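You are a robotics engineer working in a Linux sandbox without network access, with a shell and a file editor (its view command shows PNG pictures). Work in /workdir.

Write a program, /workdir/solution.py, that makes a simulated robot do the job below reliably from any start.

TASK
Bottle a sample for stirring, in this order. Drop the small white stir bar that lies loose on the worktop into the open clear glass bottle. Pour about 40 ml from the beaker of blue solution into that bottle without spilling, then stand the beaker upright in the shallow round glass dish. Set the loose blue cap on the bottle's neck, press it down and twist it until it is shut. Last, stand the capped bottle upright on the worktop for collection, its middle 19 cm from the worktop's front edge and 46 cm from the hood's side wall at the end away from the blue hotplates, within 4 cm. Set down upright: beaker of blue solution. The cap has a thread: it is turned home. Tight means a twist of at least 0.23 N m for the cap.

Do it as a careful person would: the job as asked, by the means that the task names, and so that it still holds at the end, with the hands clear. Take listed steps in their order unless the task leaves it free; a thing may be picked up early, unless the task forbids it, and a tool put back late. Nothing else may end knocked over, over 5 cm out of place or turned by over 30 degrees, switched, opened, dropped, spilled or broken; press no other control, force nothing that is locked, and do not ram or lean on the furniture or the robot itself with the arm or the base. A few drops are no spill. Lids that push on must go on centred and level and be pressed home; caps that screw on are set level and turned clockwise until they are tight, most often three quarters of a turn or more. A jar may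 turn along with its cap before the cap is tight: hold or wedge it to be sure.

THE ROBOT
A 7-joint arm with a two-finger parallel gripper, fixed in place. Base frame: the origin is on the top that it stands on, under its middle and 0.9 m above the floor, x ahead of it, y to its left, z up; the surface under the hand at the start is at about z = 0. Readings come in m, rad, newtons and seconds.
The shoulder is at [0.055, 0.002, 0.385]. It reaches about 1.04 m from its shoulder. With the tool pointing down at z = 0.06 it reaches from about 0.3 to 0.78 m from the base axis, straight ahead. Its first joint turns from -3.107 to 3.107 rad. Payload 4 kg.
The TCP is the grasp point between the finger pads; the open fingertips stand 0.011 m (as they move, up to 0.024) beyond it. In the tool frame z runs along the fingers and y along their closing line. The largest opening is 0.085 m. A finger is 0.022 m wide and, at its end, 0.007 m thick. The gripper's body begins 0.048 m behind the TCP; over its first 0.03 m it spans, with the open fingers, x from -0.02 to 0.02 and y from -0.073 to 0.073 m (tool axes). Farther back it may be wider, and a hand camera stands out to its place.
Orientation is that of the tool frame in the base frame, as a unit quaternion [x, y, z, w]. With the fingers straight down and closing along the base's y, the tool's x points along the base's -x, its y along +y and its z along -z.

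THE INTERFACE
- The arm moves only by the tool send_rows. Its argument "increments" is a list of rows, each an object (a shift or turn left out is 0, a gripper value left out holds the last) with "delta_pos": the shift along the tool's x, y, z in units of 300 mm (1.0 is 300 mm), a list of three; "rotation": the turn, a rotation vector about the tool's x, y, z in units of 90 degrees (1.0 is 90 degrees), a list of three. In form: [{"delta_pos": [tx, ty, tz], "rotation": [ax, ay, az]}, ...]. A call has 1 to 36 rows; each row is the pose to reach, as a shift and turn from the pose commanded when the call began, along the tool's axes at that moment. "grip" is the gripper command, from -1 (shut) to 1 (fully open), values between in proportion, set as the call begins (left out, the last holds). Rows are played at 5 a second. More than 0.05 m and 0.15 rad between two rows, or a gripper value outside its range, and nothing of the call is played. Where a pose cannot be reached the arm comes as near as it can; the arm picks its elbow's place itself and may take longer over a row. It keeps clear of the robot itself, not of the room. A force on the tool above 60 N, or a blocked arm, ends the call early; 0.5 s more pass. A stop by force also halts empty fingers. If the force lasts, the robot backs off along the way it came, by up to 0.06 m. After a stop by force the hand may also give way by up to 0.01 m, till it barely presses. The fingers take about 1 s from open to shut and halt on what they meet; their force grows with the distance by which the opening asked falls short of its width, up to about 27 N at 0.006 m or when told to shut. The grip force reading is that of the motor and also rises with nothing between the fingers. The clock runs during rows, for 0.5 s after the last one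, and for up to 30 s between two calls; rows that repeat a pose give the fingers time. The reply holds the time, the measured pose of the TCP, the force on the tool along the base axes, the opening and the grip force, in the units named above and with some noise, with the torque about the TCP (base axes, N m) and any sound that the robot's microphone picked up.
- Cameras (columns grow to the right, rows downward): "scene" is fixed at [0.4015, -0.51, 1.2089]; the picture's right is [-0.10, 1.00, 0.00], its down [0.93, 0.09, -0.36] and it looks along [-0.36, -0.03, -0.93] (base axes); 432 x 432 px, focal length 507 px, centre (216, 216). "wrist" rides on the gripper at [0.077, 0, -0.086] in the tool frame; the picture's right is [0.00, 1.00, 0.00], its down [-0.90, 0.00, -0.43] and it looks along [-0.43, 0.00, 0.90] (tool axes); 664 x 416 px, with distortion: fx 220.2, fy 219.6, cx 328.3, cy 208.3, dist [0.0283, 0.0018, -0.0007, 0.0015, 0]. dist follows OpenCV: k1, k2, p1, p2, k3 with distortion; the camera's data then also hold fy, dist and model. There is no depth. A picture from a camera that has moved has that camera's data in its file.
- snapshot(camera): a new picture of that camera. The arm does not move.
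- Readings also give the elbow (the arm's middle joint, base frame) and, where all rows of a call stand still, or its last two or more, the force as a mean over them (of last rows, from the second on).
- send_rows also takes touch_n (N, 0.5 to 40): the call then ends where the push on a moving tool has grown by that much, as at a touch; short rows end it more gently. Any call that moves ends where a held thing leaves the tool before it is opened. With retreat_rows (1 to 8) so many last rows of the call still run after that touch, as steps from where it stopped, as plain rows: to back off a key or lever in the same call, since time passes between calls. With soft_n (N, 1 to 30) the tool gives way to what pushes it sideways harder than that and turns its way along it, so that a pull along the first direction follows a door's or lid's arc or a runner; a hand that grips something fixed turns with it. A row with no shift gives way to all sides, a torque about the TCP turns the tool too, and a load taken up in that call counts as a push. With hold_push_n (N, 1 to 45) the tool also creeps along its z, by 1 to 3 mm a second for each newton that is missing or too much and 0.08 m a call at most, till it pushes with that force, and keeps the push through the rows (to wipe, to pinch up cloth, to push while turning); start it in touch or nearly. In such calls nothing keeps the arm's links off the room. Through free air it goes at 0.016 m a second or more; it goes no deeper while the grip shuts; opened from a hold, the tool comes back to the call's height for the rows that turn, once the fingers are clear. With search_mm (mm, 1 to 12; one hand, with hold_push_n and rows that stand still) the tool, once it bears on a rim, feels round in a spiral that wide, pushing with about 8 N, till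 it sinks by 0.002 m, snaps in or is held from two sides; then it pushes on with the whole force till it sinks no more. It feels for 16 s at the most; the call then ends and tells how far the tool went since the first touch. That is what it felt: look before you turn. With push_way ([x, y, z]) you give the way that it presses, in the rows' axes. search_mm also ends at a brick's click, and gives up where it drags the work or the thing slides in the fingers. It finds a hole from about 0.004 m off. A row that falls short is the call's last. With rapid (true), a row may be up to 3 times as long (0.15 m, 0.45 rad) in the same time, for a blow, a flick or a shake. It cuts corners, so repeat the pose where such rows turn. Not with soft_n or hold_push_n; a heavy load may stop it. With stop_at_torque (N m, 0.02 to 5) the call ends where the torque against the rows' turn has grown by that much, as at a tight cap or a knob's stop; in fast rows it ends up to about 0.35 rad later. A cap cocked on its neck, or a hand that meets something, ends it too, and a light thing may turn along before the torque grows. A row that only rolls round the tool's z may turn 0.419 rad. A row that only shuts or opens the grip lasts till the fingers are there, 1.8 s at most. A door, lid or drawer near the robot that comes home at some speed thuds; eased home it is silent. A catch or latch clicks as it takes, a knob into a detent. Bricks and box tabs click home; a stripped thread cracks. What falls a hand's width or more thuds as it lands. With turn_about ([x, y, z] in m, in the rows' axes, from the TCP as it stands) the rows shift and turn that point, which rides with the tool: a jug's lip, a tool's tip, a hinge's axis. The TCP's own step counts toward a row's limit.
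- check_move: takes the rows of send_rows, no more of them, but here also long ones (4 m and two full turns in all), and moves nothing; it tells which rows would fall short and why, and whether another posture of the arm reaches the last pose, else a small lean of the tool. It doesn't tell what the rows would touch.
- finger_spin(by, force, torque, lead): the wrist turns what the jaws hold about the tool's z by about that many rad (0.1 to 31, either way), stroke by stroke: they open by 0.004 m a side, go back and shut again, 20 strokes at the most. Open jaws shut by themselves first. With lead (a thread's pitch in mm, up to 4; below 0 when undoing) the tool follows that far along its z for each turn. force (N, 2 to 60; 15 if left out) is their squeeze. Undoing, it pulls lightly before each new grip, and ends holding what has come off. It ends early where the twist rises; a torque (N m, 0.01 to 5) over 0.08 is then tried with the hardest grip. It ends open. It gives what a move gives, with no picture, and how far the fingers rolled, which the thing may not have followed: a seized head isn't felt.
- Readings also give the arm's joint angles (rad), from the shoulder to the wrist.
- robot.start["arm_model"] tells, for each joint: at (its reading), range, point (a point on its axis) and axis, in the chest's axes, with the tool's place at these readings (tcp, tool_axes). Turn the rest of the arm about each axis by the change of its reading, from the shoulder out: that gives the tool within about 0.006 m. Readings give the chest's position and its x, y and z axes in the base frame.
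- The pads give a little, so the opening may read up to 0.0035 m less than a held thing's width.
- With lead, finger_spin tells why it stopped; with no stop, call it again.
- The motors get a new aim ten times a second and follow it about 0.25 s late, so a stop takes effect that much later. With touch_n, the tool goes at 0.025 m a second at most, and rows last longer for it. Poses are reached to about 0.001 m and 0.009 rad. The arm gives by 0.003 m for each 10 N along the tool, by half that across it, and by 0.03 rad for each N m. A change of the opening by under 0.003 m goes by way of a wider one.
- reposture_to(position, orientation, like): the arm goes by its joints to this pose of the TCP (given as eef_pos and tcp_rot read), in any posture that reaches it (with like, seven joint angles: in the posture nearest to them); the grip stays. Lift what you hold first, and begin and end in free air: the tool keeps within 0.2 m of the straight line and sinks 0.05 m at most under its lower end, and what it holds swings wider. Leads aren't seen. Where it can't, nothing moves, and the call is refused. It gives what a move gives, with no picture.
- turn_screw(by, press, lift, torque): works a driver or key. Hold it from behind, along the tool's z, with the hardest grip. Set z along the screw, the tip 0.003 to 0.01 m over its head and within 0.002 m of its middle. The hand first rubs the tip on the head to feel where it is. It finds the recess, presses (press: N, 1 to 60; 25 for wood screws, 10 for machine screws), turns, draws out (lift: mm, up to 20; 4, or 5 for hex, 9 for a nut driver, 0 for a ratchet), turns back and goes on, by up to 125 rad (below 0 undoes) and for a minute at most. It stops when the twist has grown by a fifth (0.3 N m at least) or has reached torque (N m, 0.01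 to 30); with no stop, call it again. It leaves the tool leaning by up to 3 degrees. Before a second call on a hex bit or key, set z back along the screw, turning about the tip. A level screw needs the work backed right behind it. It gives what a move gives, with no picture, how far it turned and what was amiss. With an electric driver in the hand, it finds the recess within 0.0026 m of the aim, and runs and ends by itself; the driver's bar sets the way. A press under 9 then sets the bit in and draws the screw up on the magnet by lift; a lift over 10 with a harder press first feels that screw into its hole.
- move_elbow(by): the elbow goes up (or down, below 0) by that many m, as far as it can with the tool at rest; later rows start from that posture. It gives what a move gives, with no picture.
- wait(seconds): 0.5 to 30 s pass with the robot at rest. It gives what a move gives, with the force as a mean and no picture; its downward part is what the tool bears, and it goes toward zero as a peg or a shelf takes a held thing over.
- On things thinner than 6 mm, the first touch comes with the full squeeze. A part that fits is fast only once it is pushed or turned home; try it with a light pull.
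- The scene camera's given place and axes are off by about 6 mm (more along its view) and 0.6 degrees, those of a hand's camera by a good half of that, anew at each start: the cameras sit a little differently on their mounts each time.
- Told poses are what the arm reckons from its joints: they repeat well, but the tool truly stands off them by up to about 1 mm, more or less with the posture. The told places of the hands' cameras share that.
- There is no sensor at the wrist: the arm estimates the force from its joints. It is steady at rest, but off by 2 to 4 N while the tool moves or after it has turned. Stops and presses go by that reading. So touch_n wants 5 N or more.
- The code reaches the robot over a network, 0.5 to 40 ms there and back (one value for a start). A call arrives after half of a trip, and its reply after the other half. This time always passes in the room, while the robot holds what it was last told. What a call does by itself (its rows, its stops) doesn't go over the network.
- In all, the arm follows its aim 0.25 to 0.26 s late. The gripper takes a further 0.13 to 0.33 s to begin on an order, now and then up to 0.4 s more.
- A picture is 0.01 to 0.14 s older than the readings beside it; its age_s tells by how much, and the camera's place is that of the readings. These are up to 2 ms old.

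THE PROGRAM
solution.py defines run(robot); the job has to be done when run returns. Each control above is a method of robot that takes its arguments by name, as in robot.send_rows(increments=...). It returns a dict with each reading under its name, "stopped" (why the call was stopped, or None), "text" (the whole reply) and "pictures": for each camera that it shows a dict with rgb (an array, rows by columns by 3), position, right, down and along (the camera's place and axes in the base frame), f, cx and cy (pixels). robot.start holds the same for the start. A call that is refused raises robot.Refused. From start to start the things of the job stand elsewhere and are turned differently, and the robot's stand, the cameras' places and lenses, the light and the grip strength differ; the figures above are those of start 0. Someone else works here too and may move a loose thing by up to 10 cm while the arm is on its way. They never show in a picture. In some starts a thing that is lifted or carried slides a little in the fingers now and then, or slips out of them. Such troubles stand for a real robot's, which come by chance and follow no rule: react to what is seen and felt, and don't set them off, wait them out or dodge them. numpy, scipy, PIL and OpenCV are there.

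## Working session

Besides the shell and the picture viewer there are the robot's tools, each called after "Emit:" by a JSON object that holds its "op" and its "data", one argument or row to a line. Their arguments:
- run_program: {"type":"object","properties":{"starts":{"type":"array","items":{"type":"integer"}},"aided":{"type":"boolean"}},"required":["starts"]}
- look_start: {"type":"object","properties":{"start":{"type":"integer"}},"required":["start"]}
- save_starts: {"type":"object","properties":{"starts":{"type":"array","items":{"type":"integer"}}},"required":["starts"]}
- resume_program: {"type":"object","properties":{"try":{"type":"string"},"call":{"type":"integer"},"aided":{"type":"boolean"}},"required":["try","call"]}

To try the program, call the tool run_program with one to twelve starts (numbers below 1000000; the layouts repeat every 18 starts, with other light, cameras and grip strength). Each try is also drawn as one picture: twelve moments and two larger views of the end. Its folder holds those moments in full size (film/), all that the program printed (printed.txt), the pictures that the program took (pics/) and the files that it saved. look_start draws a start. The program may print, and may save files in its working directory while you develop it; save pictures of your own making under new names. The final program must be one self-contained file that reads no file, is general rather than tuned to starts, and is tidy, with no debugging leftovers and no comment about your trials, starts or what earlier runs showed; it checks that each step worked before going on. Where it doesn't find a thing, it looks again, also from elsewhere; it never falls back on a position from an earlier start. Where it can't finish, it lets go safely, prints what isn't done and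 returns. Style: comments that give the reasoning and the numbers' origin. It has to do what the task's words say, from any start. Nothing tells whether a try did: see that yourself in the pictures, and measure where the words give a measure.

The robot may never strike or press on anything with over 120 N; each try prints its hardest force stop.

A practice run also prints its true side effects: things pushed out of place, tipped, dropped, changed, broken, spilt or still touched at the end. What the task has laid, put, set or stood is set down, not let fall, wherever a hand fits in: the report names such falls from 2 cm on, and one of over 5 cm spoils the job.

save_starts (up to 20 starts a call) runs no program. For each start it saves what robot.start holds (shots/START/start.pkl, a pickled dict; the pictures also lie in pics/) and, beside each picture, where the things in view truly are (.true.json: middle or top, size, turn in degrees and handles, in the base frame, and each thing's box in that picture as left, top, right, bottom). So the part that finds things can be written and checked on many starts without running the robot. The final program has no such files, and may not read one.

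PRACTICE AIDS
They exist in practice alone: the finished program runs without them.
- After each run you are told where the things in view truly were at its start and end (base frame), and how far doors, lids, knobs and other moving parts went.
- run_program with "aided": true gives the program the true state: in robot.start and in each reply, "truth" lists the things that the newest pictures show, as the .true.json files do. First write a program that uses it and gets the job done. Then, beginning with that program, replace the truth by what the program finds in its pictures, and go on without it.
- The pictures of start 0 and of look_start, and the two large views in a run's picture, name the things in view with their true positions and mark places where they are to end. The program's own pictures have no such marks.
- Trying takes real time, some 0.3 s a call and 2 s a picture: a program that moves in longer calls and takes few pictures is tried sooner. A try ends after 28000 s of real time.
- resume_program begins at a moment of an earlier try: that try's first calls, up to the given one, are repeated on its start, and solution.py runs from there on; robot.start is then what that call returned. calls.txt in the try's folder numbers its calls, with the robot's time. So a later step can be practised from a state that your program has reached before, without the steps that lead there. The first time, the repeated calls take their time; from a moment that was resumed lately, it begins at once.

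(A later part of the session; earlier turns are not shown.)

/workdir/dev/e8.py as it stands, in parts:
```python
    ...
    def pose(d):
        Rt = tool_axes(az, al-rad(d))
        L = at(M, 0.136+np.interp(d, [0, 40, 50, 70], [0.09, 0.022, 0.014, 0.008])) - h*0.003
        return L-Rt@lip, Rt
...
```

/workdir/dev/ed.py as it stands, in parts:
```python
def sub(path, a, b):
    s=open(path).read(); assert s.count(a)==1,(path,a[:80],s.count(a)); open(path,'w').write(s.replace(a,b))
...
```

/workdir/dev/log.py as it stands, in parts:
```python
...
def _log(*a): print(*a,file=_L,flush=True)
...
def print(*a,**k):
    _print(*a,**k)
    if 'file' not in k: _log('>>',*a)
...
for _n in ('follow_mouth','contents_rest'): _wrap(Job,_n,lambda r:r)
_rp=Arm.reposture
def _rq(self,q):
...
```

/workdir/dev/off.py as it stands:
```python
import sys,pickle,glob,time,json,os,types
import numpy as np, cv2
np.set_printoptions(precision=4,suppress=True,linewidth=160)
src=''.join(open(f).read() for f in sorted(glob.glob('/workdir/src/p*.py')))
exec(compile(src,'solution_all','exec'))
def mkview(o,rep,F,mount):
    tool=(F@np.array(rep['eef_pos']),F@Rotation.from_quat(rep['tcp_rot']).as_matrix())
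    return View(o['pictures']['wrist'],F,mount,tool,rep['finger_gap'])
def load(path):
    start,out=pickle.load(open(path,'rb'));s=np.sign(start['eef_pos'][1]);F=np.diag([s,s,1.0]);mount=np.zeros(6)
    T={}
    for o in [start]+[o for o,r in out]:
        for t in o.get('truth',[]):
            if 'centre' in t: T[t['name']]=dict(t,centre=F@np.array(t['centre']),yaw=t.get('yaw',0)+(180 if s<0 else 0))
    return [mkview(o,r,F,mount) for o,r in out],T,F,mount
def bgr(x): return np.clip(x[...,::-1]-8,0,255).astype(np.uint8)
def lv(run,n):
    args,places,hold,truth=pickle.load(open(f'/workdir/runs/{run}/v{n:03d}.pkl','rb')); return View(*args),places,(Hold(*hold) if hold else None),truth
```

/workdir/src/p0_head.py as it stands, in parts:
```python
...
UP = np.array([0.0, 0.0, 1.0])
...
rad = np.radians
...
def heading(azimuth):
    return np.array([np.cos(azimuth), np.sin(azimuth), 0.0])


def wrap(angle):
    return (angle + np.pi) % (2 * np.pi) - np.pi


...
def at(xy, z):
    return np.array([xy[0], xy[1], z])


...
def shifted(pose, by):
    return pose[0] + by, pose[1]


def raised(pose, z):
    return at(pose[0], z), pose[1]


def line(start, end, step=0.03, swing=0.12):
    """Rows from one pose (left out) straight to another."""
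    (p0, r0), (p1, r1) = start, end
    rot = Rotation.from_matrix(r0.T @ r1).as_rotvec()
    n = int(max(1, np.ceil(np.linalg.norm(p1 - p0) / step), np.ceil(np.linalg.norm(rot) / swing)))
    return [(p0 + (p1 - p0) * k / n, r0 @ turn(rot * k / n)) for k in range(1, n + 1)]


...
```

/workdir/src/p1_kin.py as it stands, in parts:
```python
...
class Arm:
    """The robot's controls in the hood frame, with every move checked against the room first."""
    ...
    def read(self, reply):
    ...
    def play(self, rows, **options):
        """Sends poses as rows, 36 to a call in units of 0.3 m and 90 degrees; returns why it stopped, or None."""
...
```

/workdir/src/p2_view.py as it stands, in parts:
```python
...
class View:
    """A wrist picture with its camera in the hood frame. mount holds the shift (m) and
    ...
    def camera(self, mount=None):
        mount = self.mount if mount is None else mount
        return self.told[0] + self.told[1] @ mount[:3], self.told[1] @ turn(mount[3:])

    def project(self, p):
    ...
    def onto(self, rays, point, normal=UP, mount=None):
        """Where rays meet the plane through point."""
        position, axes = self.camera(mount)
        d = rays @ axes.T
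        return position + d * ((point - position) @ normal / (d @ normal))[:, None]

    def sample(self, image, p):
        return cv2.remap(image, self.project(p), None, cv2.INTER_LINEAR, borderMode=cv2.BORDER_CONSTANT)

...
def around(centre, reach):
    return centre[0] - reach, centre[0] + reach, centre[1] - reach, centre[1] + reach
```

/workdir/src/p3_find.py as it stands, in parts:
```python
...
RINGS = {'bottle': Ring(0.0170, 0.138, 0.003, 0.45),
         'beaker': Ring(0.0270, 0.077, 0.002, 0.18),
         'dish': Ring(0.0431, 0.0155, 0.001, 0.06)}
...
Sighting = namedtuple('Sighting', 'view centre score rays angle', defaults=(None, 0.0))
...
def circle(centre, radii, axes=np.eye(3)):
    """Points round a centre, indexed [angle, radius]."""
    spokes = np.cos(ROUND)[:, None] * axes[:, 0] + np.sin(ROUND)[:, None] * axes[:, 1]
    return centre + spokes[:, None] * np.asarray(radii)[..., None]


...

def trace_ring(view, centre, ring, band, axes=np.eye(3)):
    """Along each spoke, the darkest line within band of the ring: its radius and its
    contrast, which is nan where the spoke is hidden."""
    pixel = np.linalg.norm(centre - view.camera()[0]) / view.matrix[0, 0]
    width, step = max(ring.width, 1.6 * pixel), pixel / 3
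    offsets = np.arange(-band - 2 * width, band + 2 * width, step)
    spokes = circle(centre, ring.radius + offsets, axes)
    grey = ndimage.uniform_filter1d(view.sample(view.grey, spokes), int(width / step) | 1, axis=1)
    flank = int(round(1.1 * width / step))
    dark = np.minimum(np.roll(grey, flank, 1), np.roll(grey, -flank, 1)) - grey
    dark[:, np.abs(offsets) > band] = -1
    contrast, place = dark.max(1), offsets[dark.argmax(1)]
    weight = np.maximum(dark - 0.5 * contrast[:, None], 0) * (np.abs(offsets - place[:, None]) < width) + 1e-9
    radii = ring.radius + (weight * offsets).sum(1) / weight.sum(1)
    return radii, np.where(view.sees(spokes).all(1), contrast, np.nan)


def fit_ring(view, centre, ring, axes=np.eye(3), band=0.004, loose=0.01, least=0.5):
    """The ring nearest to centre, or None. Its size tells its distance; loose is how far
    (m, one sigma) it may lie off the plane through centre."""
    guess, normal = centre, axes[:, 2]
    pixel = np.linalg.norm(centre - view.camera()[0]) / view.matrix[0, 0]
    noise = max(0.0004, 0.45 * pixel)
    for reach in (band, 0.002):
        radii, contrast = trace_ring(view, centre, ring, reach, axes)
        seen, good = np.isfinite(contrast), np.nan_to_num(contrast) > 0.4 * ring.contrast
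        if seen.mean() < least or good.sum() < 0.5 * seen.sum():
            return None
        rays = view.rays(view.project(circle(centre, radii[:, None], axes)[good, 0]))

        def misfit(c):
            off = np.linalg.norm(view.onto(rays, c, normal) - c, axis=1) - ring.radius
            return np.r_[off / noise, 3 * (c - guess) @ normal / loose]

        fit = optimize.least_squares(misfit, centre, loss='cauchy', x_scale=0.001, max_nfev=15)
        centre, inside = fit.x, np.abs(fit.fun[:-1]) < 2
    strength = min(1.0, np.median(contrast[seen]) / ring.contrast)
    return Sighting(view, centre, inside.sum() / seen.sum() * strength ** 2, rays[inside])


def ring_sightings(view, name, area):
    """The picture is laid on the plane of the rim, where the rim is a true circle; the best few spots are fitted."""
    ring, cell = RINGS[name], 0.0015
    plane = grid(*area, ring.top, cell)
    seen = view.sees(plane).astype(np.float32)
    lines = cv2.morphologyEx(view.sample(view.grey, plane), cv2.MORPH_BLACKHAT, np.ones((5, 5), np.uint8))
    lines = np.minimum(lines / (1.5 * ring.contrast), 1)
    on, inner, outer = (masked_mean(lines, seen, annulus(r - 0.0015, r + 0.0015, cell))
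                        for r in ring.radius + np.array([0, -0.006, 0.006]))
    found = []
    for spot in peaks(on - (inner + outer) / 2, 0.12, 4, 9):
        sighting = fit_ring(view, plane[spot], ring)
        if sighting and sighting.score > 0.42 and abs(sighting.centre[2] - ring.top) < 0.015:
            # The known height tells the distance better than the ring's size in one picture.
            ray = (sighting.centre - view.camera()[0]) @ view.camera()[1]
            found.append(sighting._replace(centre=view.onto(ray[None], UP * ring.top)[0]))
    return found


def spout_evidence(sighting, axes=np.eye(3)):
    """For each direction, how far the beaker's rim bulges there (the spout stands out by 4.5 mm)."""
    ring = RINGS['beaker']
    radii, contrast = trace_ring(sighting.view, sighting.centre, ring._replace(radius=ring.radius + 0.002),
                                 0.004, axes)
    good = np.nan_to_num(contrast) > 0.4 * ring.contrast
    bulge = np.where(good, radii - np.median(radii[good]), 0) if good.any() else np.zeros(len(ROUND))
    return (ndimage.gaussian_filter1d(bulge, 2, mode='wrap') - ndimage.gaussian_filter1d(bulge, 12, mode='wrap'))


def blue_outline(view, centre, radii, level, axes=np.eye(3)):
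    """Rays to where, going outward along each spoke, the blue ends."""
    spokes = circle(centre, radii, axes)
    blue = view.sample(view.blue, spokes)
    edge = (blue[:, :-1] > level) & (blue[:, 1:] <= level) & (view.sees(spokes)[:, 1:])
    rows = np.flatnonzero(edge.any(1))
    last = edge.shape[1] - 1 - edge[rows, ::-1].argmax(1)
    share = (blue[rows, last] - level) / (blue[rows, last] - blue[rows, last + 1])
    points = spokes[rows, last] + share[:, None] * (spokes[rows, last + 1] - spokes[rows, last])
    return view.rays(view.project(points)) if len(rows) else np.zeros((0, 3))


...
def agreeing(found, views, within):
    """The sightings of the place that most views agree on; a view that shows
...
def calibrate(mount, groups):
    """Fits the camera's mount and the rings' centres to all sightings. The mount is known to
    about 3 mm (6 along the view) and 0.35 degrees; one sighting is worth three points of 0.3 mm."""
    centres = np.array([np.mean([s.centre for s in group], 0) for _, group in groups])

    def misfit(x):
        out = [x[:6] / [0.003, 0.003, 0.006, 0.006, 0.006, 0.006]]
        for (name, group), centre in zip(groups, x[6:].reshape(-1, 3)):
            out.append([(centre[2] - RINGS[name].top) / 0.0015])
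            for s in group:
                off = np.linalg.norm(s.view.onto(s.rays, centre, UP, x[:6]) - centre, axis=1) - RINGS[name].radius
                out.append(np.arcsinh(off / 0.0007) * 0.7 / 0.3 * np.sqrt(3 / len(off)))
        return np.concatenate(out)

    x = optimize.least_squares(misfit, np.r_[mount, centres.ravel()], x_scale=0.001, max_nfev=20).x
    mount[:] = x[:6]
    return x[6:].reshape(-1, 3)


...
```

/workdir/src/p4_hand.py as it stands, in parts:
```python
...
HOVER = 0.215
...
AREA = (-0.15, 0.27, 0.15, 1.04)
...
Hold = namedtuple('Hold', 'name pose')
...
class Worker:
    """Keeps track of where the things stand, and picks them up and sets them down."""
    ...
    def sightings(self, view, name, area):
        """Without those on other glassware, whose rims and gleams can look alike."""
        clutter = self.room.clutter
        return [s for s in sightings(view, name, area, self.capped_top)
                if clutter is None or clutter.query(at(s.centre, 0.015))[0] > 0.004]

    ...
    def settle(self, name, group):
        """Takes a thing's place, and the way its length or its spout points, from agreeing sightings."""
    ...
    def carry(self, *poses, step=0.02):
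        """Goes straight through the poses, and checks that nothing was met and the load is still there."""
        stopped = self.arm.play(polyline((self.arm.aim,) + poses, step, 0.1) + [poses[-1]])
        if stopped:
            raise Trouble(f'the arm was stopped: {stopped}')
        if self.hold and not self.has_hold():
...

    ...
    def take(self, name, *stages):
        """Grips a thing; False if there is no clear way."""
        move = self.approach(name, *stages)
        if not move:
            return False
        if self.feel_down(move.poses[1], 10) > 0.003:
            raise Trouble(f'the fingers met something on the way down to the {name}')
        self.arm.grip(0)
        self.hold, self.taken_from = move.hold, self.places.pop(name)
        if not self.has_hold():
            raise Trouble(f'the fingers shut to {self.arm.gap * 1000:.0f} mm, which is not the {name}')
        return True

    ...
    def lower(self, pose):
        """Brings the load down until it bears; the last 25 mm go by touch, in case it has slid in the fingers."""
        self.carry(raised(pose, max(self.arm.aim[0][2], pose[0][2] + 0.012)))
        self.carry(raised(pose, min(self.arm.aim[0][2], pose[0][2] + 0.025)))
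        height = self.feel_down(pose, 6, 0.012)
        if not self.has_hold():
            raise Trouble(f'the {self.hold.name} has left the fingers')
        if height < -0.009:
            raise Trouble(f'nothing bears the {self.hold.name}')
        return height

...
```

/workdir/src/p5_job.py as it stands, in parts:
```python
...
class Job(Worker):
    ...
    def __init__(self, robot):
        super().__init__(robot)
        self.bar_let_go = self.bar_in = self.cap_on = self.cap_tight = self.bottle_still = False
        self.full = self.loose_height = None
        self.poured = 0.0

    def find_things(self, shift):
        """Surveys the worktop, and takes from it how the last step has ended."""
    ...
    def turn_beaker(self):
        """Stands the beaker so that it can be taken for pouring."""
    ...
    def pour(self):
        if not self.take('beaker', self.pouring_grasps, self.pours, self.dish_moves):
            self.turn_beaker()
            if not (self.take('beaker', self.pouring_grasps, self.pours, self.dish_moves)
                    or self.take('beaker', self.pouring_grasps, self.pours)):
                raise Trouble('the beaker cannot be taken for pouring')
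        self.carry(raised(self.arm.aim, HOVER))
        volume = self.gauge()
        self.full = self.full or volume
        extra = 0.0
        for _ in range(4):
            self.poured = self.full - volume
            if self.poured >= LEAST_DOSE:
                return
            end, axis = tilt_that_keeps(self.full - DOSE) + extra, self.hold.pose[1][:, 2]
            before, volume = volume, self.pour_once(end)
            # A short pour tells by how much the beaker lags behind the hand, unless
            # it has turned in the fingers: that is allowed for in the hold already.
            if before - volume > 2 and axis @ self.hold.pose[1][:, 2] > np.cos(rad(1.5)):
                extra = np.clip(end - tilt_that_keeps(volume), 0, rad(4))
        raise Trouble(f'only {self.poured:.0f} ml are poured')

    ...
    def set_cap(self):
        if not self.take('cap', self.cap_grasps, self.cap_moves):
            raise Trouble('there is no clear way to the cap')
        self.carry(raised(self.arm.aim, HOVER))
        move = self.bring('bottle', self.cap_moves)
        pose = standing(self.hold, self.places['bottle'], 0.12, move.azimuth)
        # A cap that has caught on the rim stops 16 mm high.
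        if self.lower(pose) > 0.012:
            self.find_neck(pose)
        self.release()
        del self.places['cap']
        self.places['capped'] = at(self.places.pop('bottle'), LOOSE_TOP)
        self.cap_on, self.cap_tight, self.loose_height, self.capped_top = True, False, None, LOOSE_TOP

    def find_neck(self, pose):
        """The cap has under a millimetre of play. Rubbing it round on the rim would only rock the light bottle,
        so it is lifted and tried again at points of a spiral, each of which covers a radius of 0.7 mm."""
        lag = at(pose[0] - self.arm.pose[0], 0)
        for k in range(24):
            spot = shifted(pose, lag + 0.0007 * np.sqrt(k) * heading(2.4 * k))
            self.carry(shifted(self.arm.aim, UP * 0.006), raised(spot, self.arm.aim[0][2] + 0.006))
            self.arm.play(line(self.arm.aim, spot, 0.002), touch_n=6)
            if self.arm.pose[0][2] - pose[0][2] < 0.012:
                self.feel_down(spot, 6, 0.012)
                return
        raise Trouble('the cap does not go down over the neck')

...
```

```bash
cd /workdir && cat dev/ed.py && cp -r src src_055 && python3 - <<'E'
exec(open('dev/ed.py').read())
# --- vision: drop unused parameters, judge the beaker's rim on its plain side
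sub(p3,'''def trace_ring(view, centre, ring, band, axes=np.eye(3)):''','''def trace_ring(view, centre, ring, band):''')
sub(p3,'''    spokes = circle(centre, ring.radius + offsets, axes)''','''    spokes = circle(centre, ring.radius + offsets)''')
s=open(p3).read()
a=s.index('def fit_ring('); b=s.index('def ring_sightings(')
s=s[:a]+'''def fit_ring(view, centre, ring, least=0.5):
    """The ring nearest to centre, or None; so large a share of it has to be in view. Its size
    tells its distance, but it is held to its known height with a sigma of 3 mm."""
    height = centre[2]
    pixel = np.linalg.norm(centre - view.camera()[0]) / view.matrix[0, 0]
    noise = max(0.0004, 0.45 * pixel)
    for band in (0.004, 0.002):
        radii, contrast = trace_ring(view, centre, ring, band)
        seen = np.isfinite(contrast)
        # The beaker's rim is lost where the dark solution lies behind it, so its plain side counts alone.
        plain = seen & (view.sample(view.blue, circle(centre, [ring.radius - 0.003]))[:, 0] < 0.3)
        if ring is RINGS['beaker'] and plain.mean() >= least:
            seen = plain
        good = seen & (np.nan_to_num(contrast) > 0.4 * ring.contrast)
        if seen.mean() < least or good.sum() < 0.5 * seen.sum():
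            return None
        rays = view.rays(view.project(circle(centre, radii[:, None])[good, 0]))

        def misfit(c):
            off = np.linalg.norm(view.onto(rays, c) - c, axis=1) - ring.radius
            return np.r_[off / noise, (c[2] - height) / 0.0033]

        fit = optimize.least_squares(misfit, centre, loss='cauchy', x_scale=0.001, max_nfev=15)
        centre, inside = fit.x, np.abs(fit.fun[:-1]) < 2
    strength = min(1.0, np.median(contrast[seen]) / ring.contrast)
    return Sighting(view, centre, inside.sum() / seen.sum() * strength ** 2, rays[inside])


'''+s[b:]
open(p3,'w').write(s)
sub(p3,'def spout_evidence(sighting, axes=np.eye(3)):','def spout_evidence(sighting):')
sub(p3,'''    radii, contrast = trace_ring(sighting.view, sighting.centre, ring._replace(radius=ring.radius + 0.002),
                                 0.004, axes)''','''    radii, contrast = trace_ring(sighting.view, sighting.centre, ring._replace(radius=ring.radius + 0.002), 0.004)''')
sub(p3,'''    return (ndimage.gaussian_filter1d(bulge, 2, mode='wrap') - ndimage.gaussian_filter1d(bulge, 12, mode='wrap'))''','''    return ndimage.gaussian_filter1d(bulge, 2, mode='wrap') - ndimage.gaussian_filter1d(bulge, 12, mode='wrap')''')
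sub(p3,'def blue_outline(view, centre, radii, level, axes=np.eye(3)):','def blue_outline(view, centre, radii, level):')
sub(p3,'''    spokes = circle(centre, radii, axes)
    blue =''','''    spokes = circle(centre, radii)
    blue =''')
sub(p3,'''    x = optimize.least_squares(misfit, np.r_[mount, centres.ravel()], x_scale=0.001, max_nfev=20).x
    mount[:] = x[:6]
    return x[6:].reshape(-1, 3)
''','''    mount[:] = optimize.least_squares(misfit, np.r_[mount, centres.ravel()], x_scale=0.001, max_nfev=20).x[:6]
''')
# --- hand
sub(p4,'''        self.hold, self.taken_from = move.hold, self.places.pop(name)
''','''        # The arm stops up to a millimetre off its aim; the pads centre the thing only along their closing line.
        off = (self.arm.pose[0] - move.poses[1][0]) @ move.poses[1][1] * [1, 0, 1]
        self.hold, self.taken_from = Hold(name, shifted(move.hold.pose, -off)), self.places.pop(name)
''')
sub(p4,'''        """Brings the load down until it bears; the last 25 mm go by touch, in case it has slid in the fingers."""
''','''        """Brings the load down until it bears. It may have slid in the fingers, the beaker as
        far as its rim and the others by the pads' hold, so that much of the way goes by touch."""
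        slide = 0.05 if self.hold.name == 'beaker' else 0.025
''')
sub(p4,'min(self.arm.aim[0][2], pose[0][2] + 0.025)))','min(self.arm.aim[0][2], pose[0][2] + slide)))')
# --- job
sub(p5,'''        self.poured = 0.0

''','''        self.poured, self.pours_begun = 0.0, 0

''')
sub(p5,'''        if not self.take('beaker', self.pouring_grasps, self.pours, self.dish_moves):
            self.turn_beaker()
''','''        # If it has failed twice from where the beaker stands, that is stood otherwise.
        self.pours_begun += 1
        if self.pours_begun % 3 == 0 or not self.take('beaker', self.pouring_grasps, self.pours, self.dish_moves):
            self.turn_beaker()
''')
sub(p5,'''        # A cap that has caught on the rim stops 16 mm high.
''','''        # The millimetre that the arm stops off its aim is all the play that the cap has. Rows count
        # from the aim, so taking the pose reached on the way down for it makes up the difference.
        self.carry(raised(pose, HOVER), shifted(pose, UP * 0.035))
        self.arm.aim = self.arm.pose
        # A cap that has caught on the rim stops 16 mm high.
''')
sub(p5,'''        """The cap has under a millimetre of play. Rubbing it round on the rim would only rock the light bottle,
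        so it is lifted and tried again at points of a spiral, each of which covers a radius of 0.7 mm."""
        lag = at(pose[0] - self.arm.pose[0], 0)
        for k in range(24):
            spot = shifted(pose, lag + 0.0007 * np.sqrt(k) * heading(2.4 * k))
''','''        """Rubbing the cap round on the rim would only rock the light bottle, so it is lifted
        and tried again at points of a spiral, each of which covers a radius of 0.7 mm."""
        for k in range(1, 25):
            spot = shifted(pose, 0.0007 * np.sqrt(k) * heading(2.4 * k))
''')
E
grep -n "fit_ring\|trace_ring\|blue_outline\|spout_evidence\|calibrate(" src/*.py | cut -c1-150
python3 - <<'E'
s=open('/workdir/dev/log.py').read()
if 'TARGET' not in s:
    s=s.replace("_rp=Arm.reposture","""_fd=Worker.feel_down
def _fd2(self,pose,*a):
    _log('TARGET',np.round(pose[0],4).tolist()); return _fd(self,pose,*a)
Worker.feel_down=_fd2
_rp=Arm.reposture""",1)
    open('/workdir/dev/log.py','w').write(s)
E
cat dev/replay.py | head -30; ls dev
```

```text
def sub(path, a, b):
    s=open(path).read(); assert s.count(a)==1,(path,a[:80],s.count(a)); open(path,'w').write(s.replace(a,b))
def between(path, a, b, new):
    s=open(path).read(); assert s.count(a)==1,(path,a,s.count(a)); i=s.index(a); j=s.index(b,i+1) if b else len(s); open(path,'w').write(s[:i]+new+s[j:])
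p0,p1,p2,p3,p4,p5=['/workdir/src/'+n for n in ('p0_head.py','p1_kin.py','p2_view.py','p3_find.py','p4_hand.py','p5_job.py')]
src/p3_find.py:45:def trace_ring(view, centre, ring, band):
src/p3_find.py:62:def fit_ring(view, centre, ring, least=0.5):
src/p3_find.py:69:        radii, contrast = trace_ring(view, centre, ring, band)
src/p3_find.py:101:        sighting = fit_ring(view, plane[spot], ring)
src/p3_find.py:109:def spout_evidence(sighting):
src/p3_find.py:112:    radii, contrast = trace_ring(sighting.view, sighting.centre, ring._replace(radius=ring.radius + 0.002), 0.004)
src/p3_find.py:118:def blue_outline(view, centre, radii, level):
src/p3_find.py:141:        rays = blue_outline(view, plane[spot], np.arange(0.012, 0.042, 0.0005), 0.33)
src/p3_find.py:234:def calibrate(mount, groups):
src/p3_find.py:371:        rays = blue_outline(view, centre, np.arange(0.014, 0.034, 0.0003), level)
src/p4_hand.py:94:            self.angles[name] = ROUND[np.argmax(weights @ [spout_evidence(s) for s in group])]
src/p4_hand.py:112:            calibrate(self.mount, rings)
src/p5_job.py:225:        mouth = fit_ring(view, self.places['bottle'], RINGS['bottle'], least=0.3)
exec(open('/workdir/dev/off.py').read())
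import re
class R:
    class Refused(Exception): pass
def job_at(run,n,q=None,views=range(1,13)):
    s=int(run.split('start')[1]); robot=R(); robot.start=pickle.load(open(f'/workdir/shots/{s}/start.pkl','rb'))
    j=Job(robot); vs=[lv(run,k)[0] for k in views]
    j.places.update(lv(run,max(views)+1)[1]); j.measure_room(vs); j.taken=dict(j.places)
    v,places,hold,truth=lv(run,n); j.places.clear(); j.places.update(places); j.hold=hold
    if hold: j.taken_from=j.taken.get(hold.name)
    if q is None:
        txt=open(f'/workdir/runs/{run}/log.txt').read(); txt=txt[:re.search(r'LOOK %d\b'%n,txt).start()]
        q=eval(re.findall(r' q (\[.*\])',txt)[-1])
    j.arm.q=np.array(q); p,r,_,_=j.arm.kin.forward(j.arm.q[None]); j.arm.pose=j.arm.aim=(p[0],r[0])
    j.arm.gap=WIDTH[hold.name] if hold else 0.085
    return j
azscan.py
base.py
dbg.py
e1.py
e2.py
e3.py
e4.py
e5.py
e6.py
e7.py
e8.py
ed.py
exp_bar.py
exp_block.py
exp_fold.py
exp_out.py
exp_post.py
exp_pull.py
exp_top.py
exp_wait.py
fake.py
iktest.py
kin.py
log.py
measure.py
measure2.py
mk.sh
mont.py
mpics.py
off.py
overlay.py
replay.py
resume.py
shift.py
t1.py
t2.py
t3.py
t4.py
t5.py
t58.py
t6.py
t7.py
t8.py
t9.py
tbar.py
tbarmap.py
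tbarw.py
tblock.py
tclut.py
tfind.py
tgauge.py
tinb.py
tinb2.py
tjump.py
tmoved.py
tp10.py
tplan.py
trim.py
troom.py
tside.py
tstand.py
tstart.py
tstart2.py
tstroke.py
vm.py
```

```bash
cd /workdir && cat > /tmp/t.py <<'E'
import sys,glob,pickle,json,os
import numpy as np
exec(''.join(open(f).read() for f in sorted(glob.glob(sys.argv[1]+'/p*.py'))))
E=[]
for d in sorted(glob.glob('runs/055_*')+glob.glob('runs/048_*')):
    s=d.split('start')[1]
    if not os.path.exists(f'shots/{s}') or not os.path.exists(d+'/v012.pkl'): continue
    T={t['name']:t for g in glob.glob(f'shots/{s}/pics/*.true.json') for t in json.load(open(g))['things']}
    mount=np.zeros(6); views=[]
    for n in range(1,13):
        a,pl,_,_=pickle.load(open(f'{d}/v{n:03d}.pkl','rb'))
        if pl: break
        views.append(View(a[0],a[1],mount,*a[3:])); F=a[1]
    def group(name,area): return agreeing([s for v in views for s in sightings(v,name,area,0.147)],views,0.012)
    rings=[(n,g) for n in ('beaker','dish','bottle') if (g:=group(n,AREA))]
    calibrate(mount,rings)
    w=Worker.__new__(Worker); w.places={}; w.angles={}; e=[]
    for n,g in rings:
        g=group(n,around(g[0].centre,0.075)); w.settle(n,g)
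        t=T.get({'bottle':'sample bottle','beaker':'beaker of blue solution','dish':'glass dish'}[n])
        e+=list(1000*(w.places[n]-F@t['centre'])[:2]) if t else [np.nan]*2
    yaw=T['beaker of blue solution']['yaw']+(180 if F[0,0]<0 else 0)
    E.append(e+[np.degrees(wrap(w.angles['beaker']-rad(yaw)))]); print(s,len(rings[0][1]),np.round(mount*1000,1),np.round(E[-1],1))
print(np.nanmean(E,0).round(2),np.nanstd(E,0).round(2))
E
(python3 /tmp/t.py src_055 > /tmp/a.txt &  python3 /tmp/t.py src > /tmp/b.txt; wait); paste -d'\n' /tmp/a.txt /tmp/b.txt | cut -c1-130 | tail -26
```

```text
401 6 [1.4 1.4 0.2 7.3 1.3 4.7] [  0.3  -1.    0.7  -0.9   0.4  -0.4 180. ]
401 6 [1.4 1.4 0.2 7.3 1.3 4.7] [  0.2  -1.1   0.7  -0.9   0.4  -0.4 180. ]
402 6 [-2.3  4.8 -5.6  4.   7.1  8. ] [   0.6   -0.9    1.7   -0.5    0.8   -0.  -179. ]
402 6 [-2.3  4.8 -5.6  4.1  7.1  7.9] [   0.5   -0.8    1.7   -0.5    0.8   -0.  -179. ]
403 6 [ 0.2 -1.2  2.4 -2.1  5.5  1.2] [ 1.00e-01  8.00e-01  1.60e+00 -8.00e-01  5.00e-01  1.00e-01  1.77e+02]
403 6 [ 0.2 -1.2  2.4 -2.   5.5  1.2] [ 1.00e-01  8.00e-01  1.60e+00 -8.00e-01  5.00e-01  1.00e-01  1.77e+02]
404 8 [ 1.4 -1.8 -8.3 -0.7  2.5  7.2] [  0.6  -0.3   0.7  -1.9   0.5  -0.8 178. ]
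404 8 [ 1.4 -1.8 -8.2 -0.8  2.4  7.2] [ 5.00e-01 -1.00e-01  7.00e-01 -1.90e+00  5.00e-01 -8.00e-01  1.78e+02]
405 7 [-3.7  2.5  6.3  3.5 -0.7 -0.8] [ -0.2   0.6  -1.6   0.3  -1.    0.2 179. ]
405 7 [-3.7  2.5  6.3  3.5 -0.7 -0.8] [ -0.2   0.6  -1.6   0.3  -1.    0.2 179. ]
406 7 [3.8 2.8 2.4 4.  1.6 3.6] [ 4.00e-01 -3.00e-01 -1.00e-01  3.00e-01 -1.00e-01  6.00e-01  1.78e+02]
406 7 [3.7 2.8 2.4 4.  1.6 3.6] [ 5.00e-01 -3.00e-01 -1.00e-01  3.00e-01 -1.00e-01  6.00e-01  1.78e+02]
407 7 [ 3.1  1.8  0.8  6.5  1.2 -3.2] [ 1.40e+00 -1.00e-01  1.00e-01 -7.00e-01 -1.00e-01 -1.00e-01  1.78e+02]
407 8 [ 3.   2.3  1.2  8.1  1.7 -3.3] [ 1.50e+00 -3.00e-01  1.00e-01 -6.00e-01 -0.00e+00 -2.00e-01  1.78e+02]
408 7 [-0.1  1.  -3.2  1.4 -1.4  3.2] [-1.10e+00  1.00e-01  2.00e-01 -1.40e+00  3.00e-01 -6.00e-01  1.78e+02]
408 7 [-0.1  1.1 -3.1  1.7 -1.4  3.2] [-1.00e+00  1.00e-01  2.00e-01 -1.40e+00  4.00e-01 -6.00e-01  1.78e+02]
409 5 [ 0.6  0.9  7.  -3.7 12.1  3.2] [   1.1    0.6    0.8   -1.     0.3   -0.3 -177. ]
409 5 [ 0.6  0.9  7.  -3.8 12.   3.4] [  0.9   0.6   0.9  -1.    0.3  -0.4 179. ]
410 8 [ 0.6  0.4 -6.  -4.5 -2.1 -1.4] [   1.2    0.8    1.5   -0.9    0.8    0.3 -178. ]
410 8 [ 0.6  0.4 -6.  -4.5 -2.2 -1.4] [   1.2    0.9    1.5   -0.9    0.8    0.3 -178. ]
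411 6 [-3.  -1.  -1.5 -3.5  3.3  2.5] [ -0.3  -0.6   0.9  -0.7   0.4  -0.3 178. ]
411 6 [-3.  -1.  -1.5 -3.4  3.2  2.5] [ -0.2  -0.8   0.9  -0.7   0.4  -0.3 178. ]
[ 1.400e-01  3.000e-02  6.000e-01 -4.500e-01  2.400e-01  8.000e-02
[ 1.600e-01  4.000e-02  6.000e-01 -4.600e-01  2.500e-01  8.000e-02
  6.568e+01] [  0.9    0.63   0.93   0.75   0.62   0.52 165.55]
  8.442e+01] [  0.9    0.67   0.92   0.75   0.62   0.53 156.95]
```

```bash
cd /workdir && cat src/p*.py dev/log.py > solution.py && python3 -m py_compile solution.py && awk 'length>120' src/*.py | wc -l
```

```text
0
```

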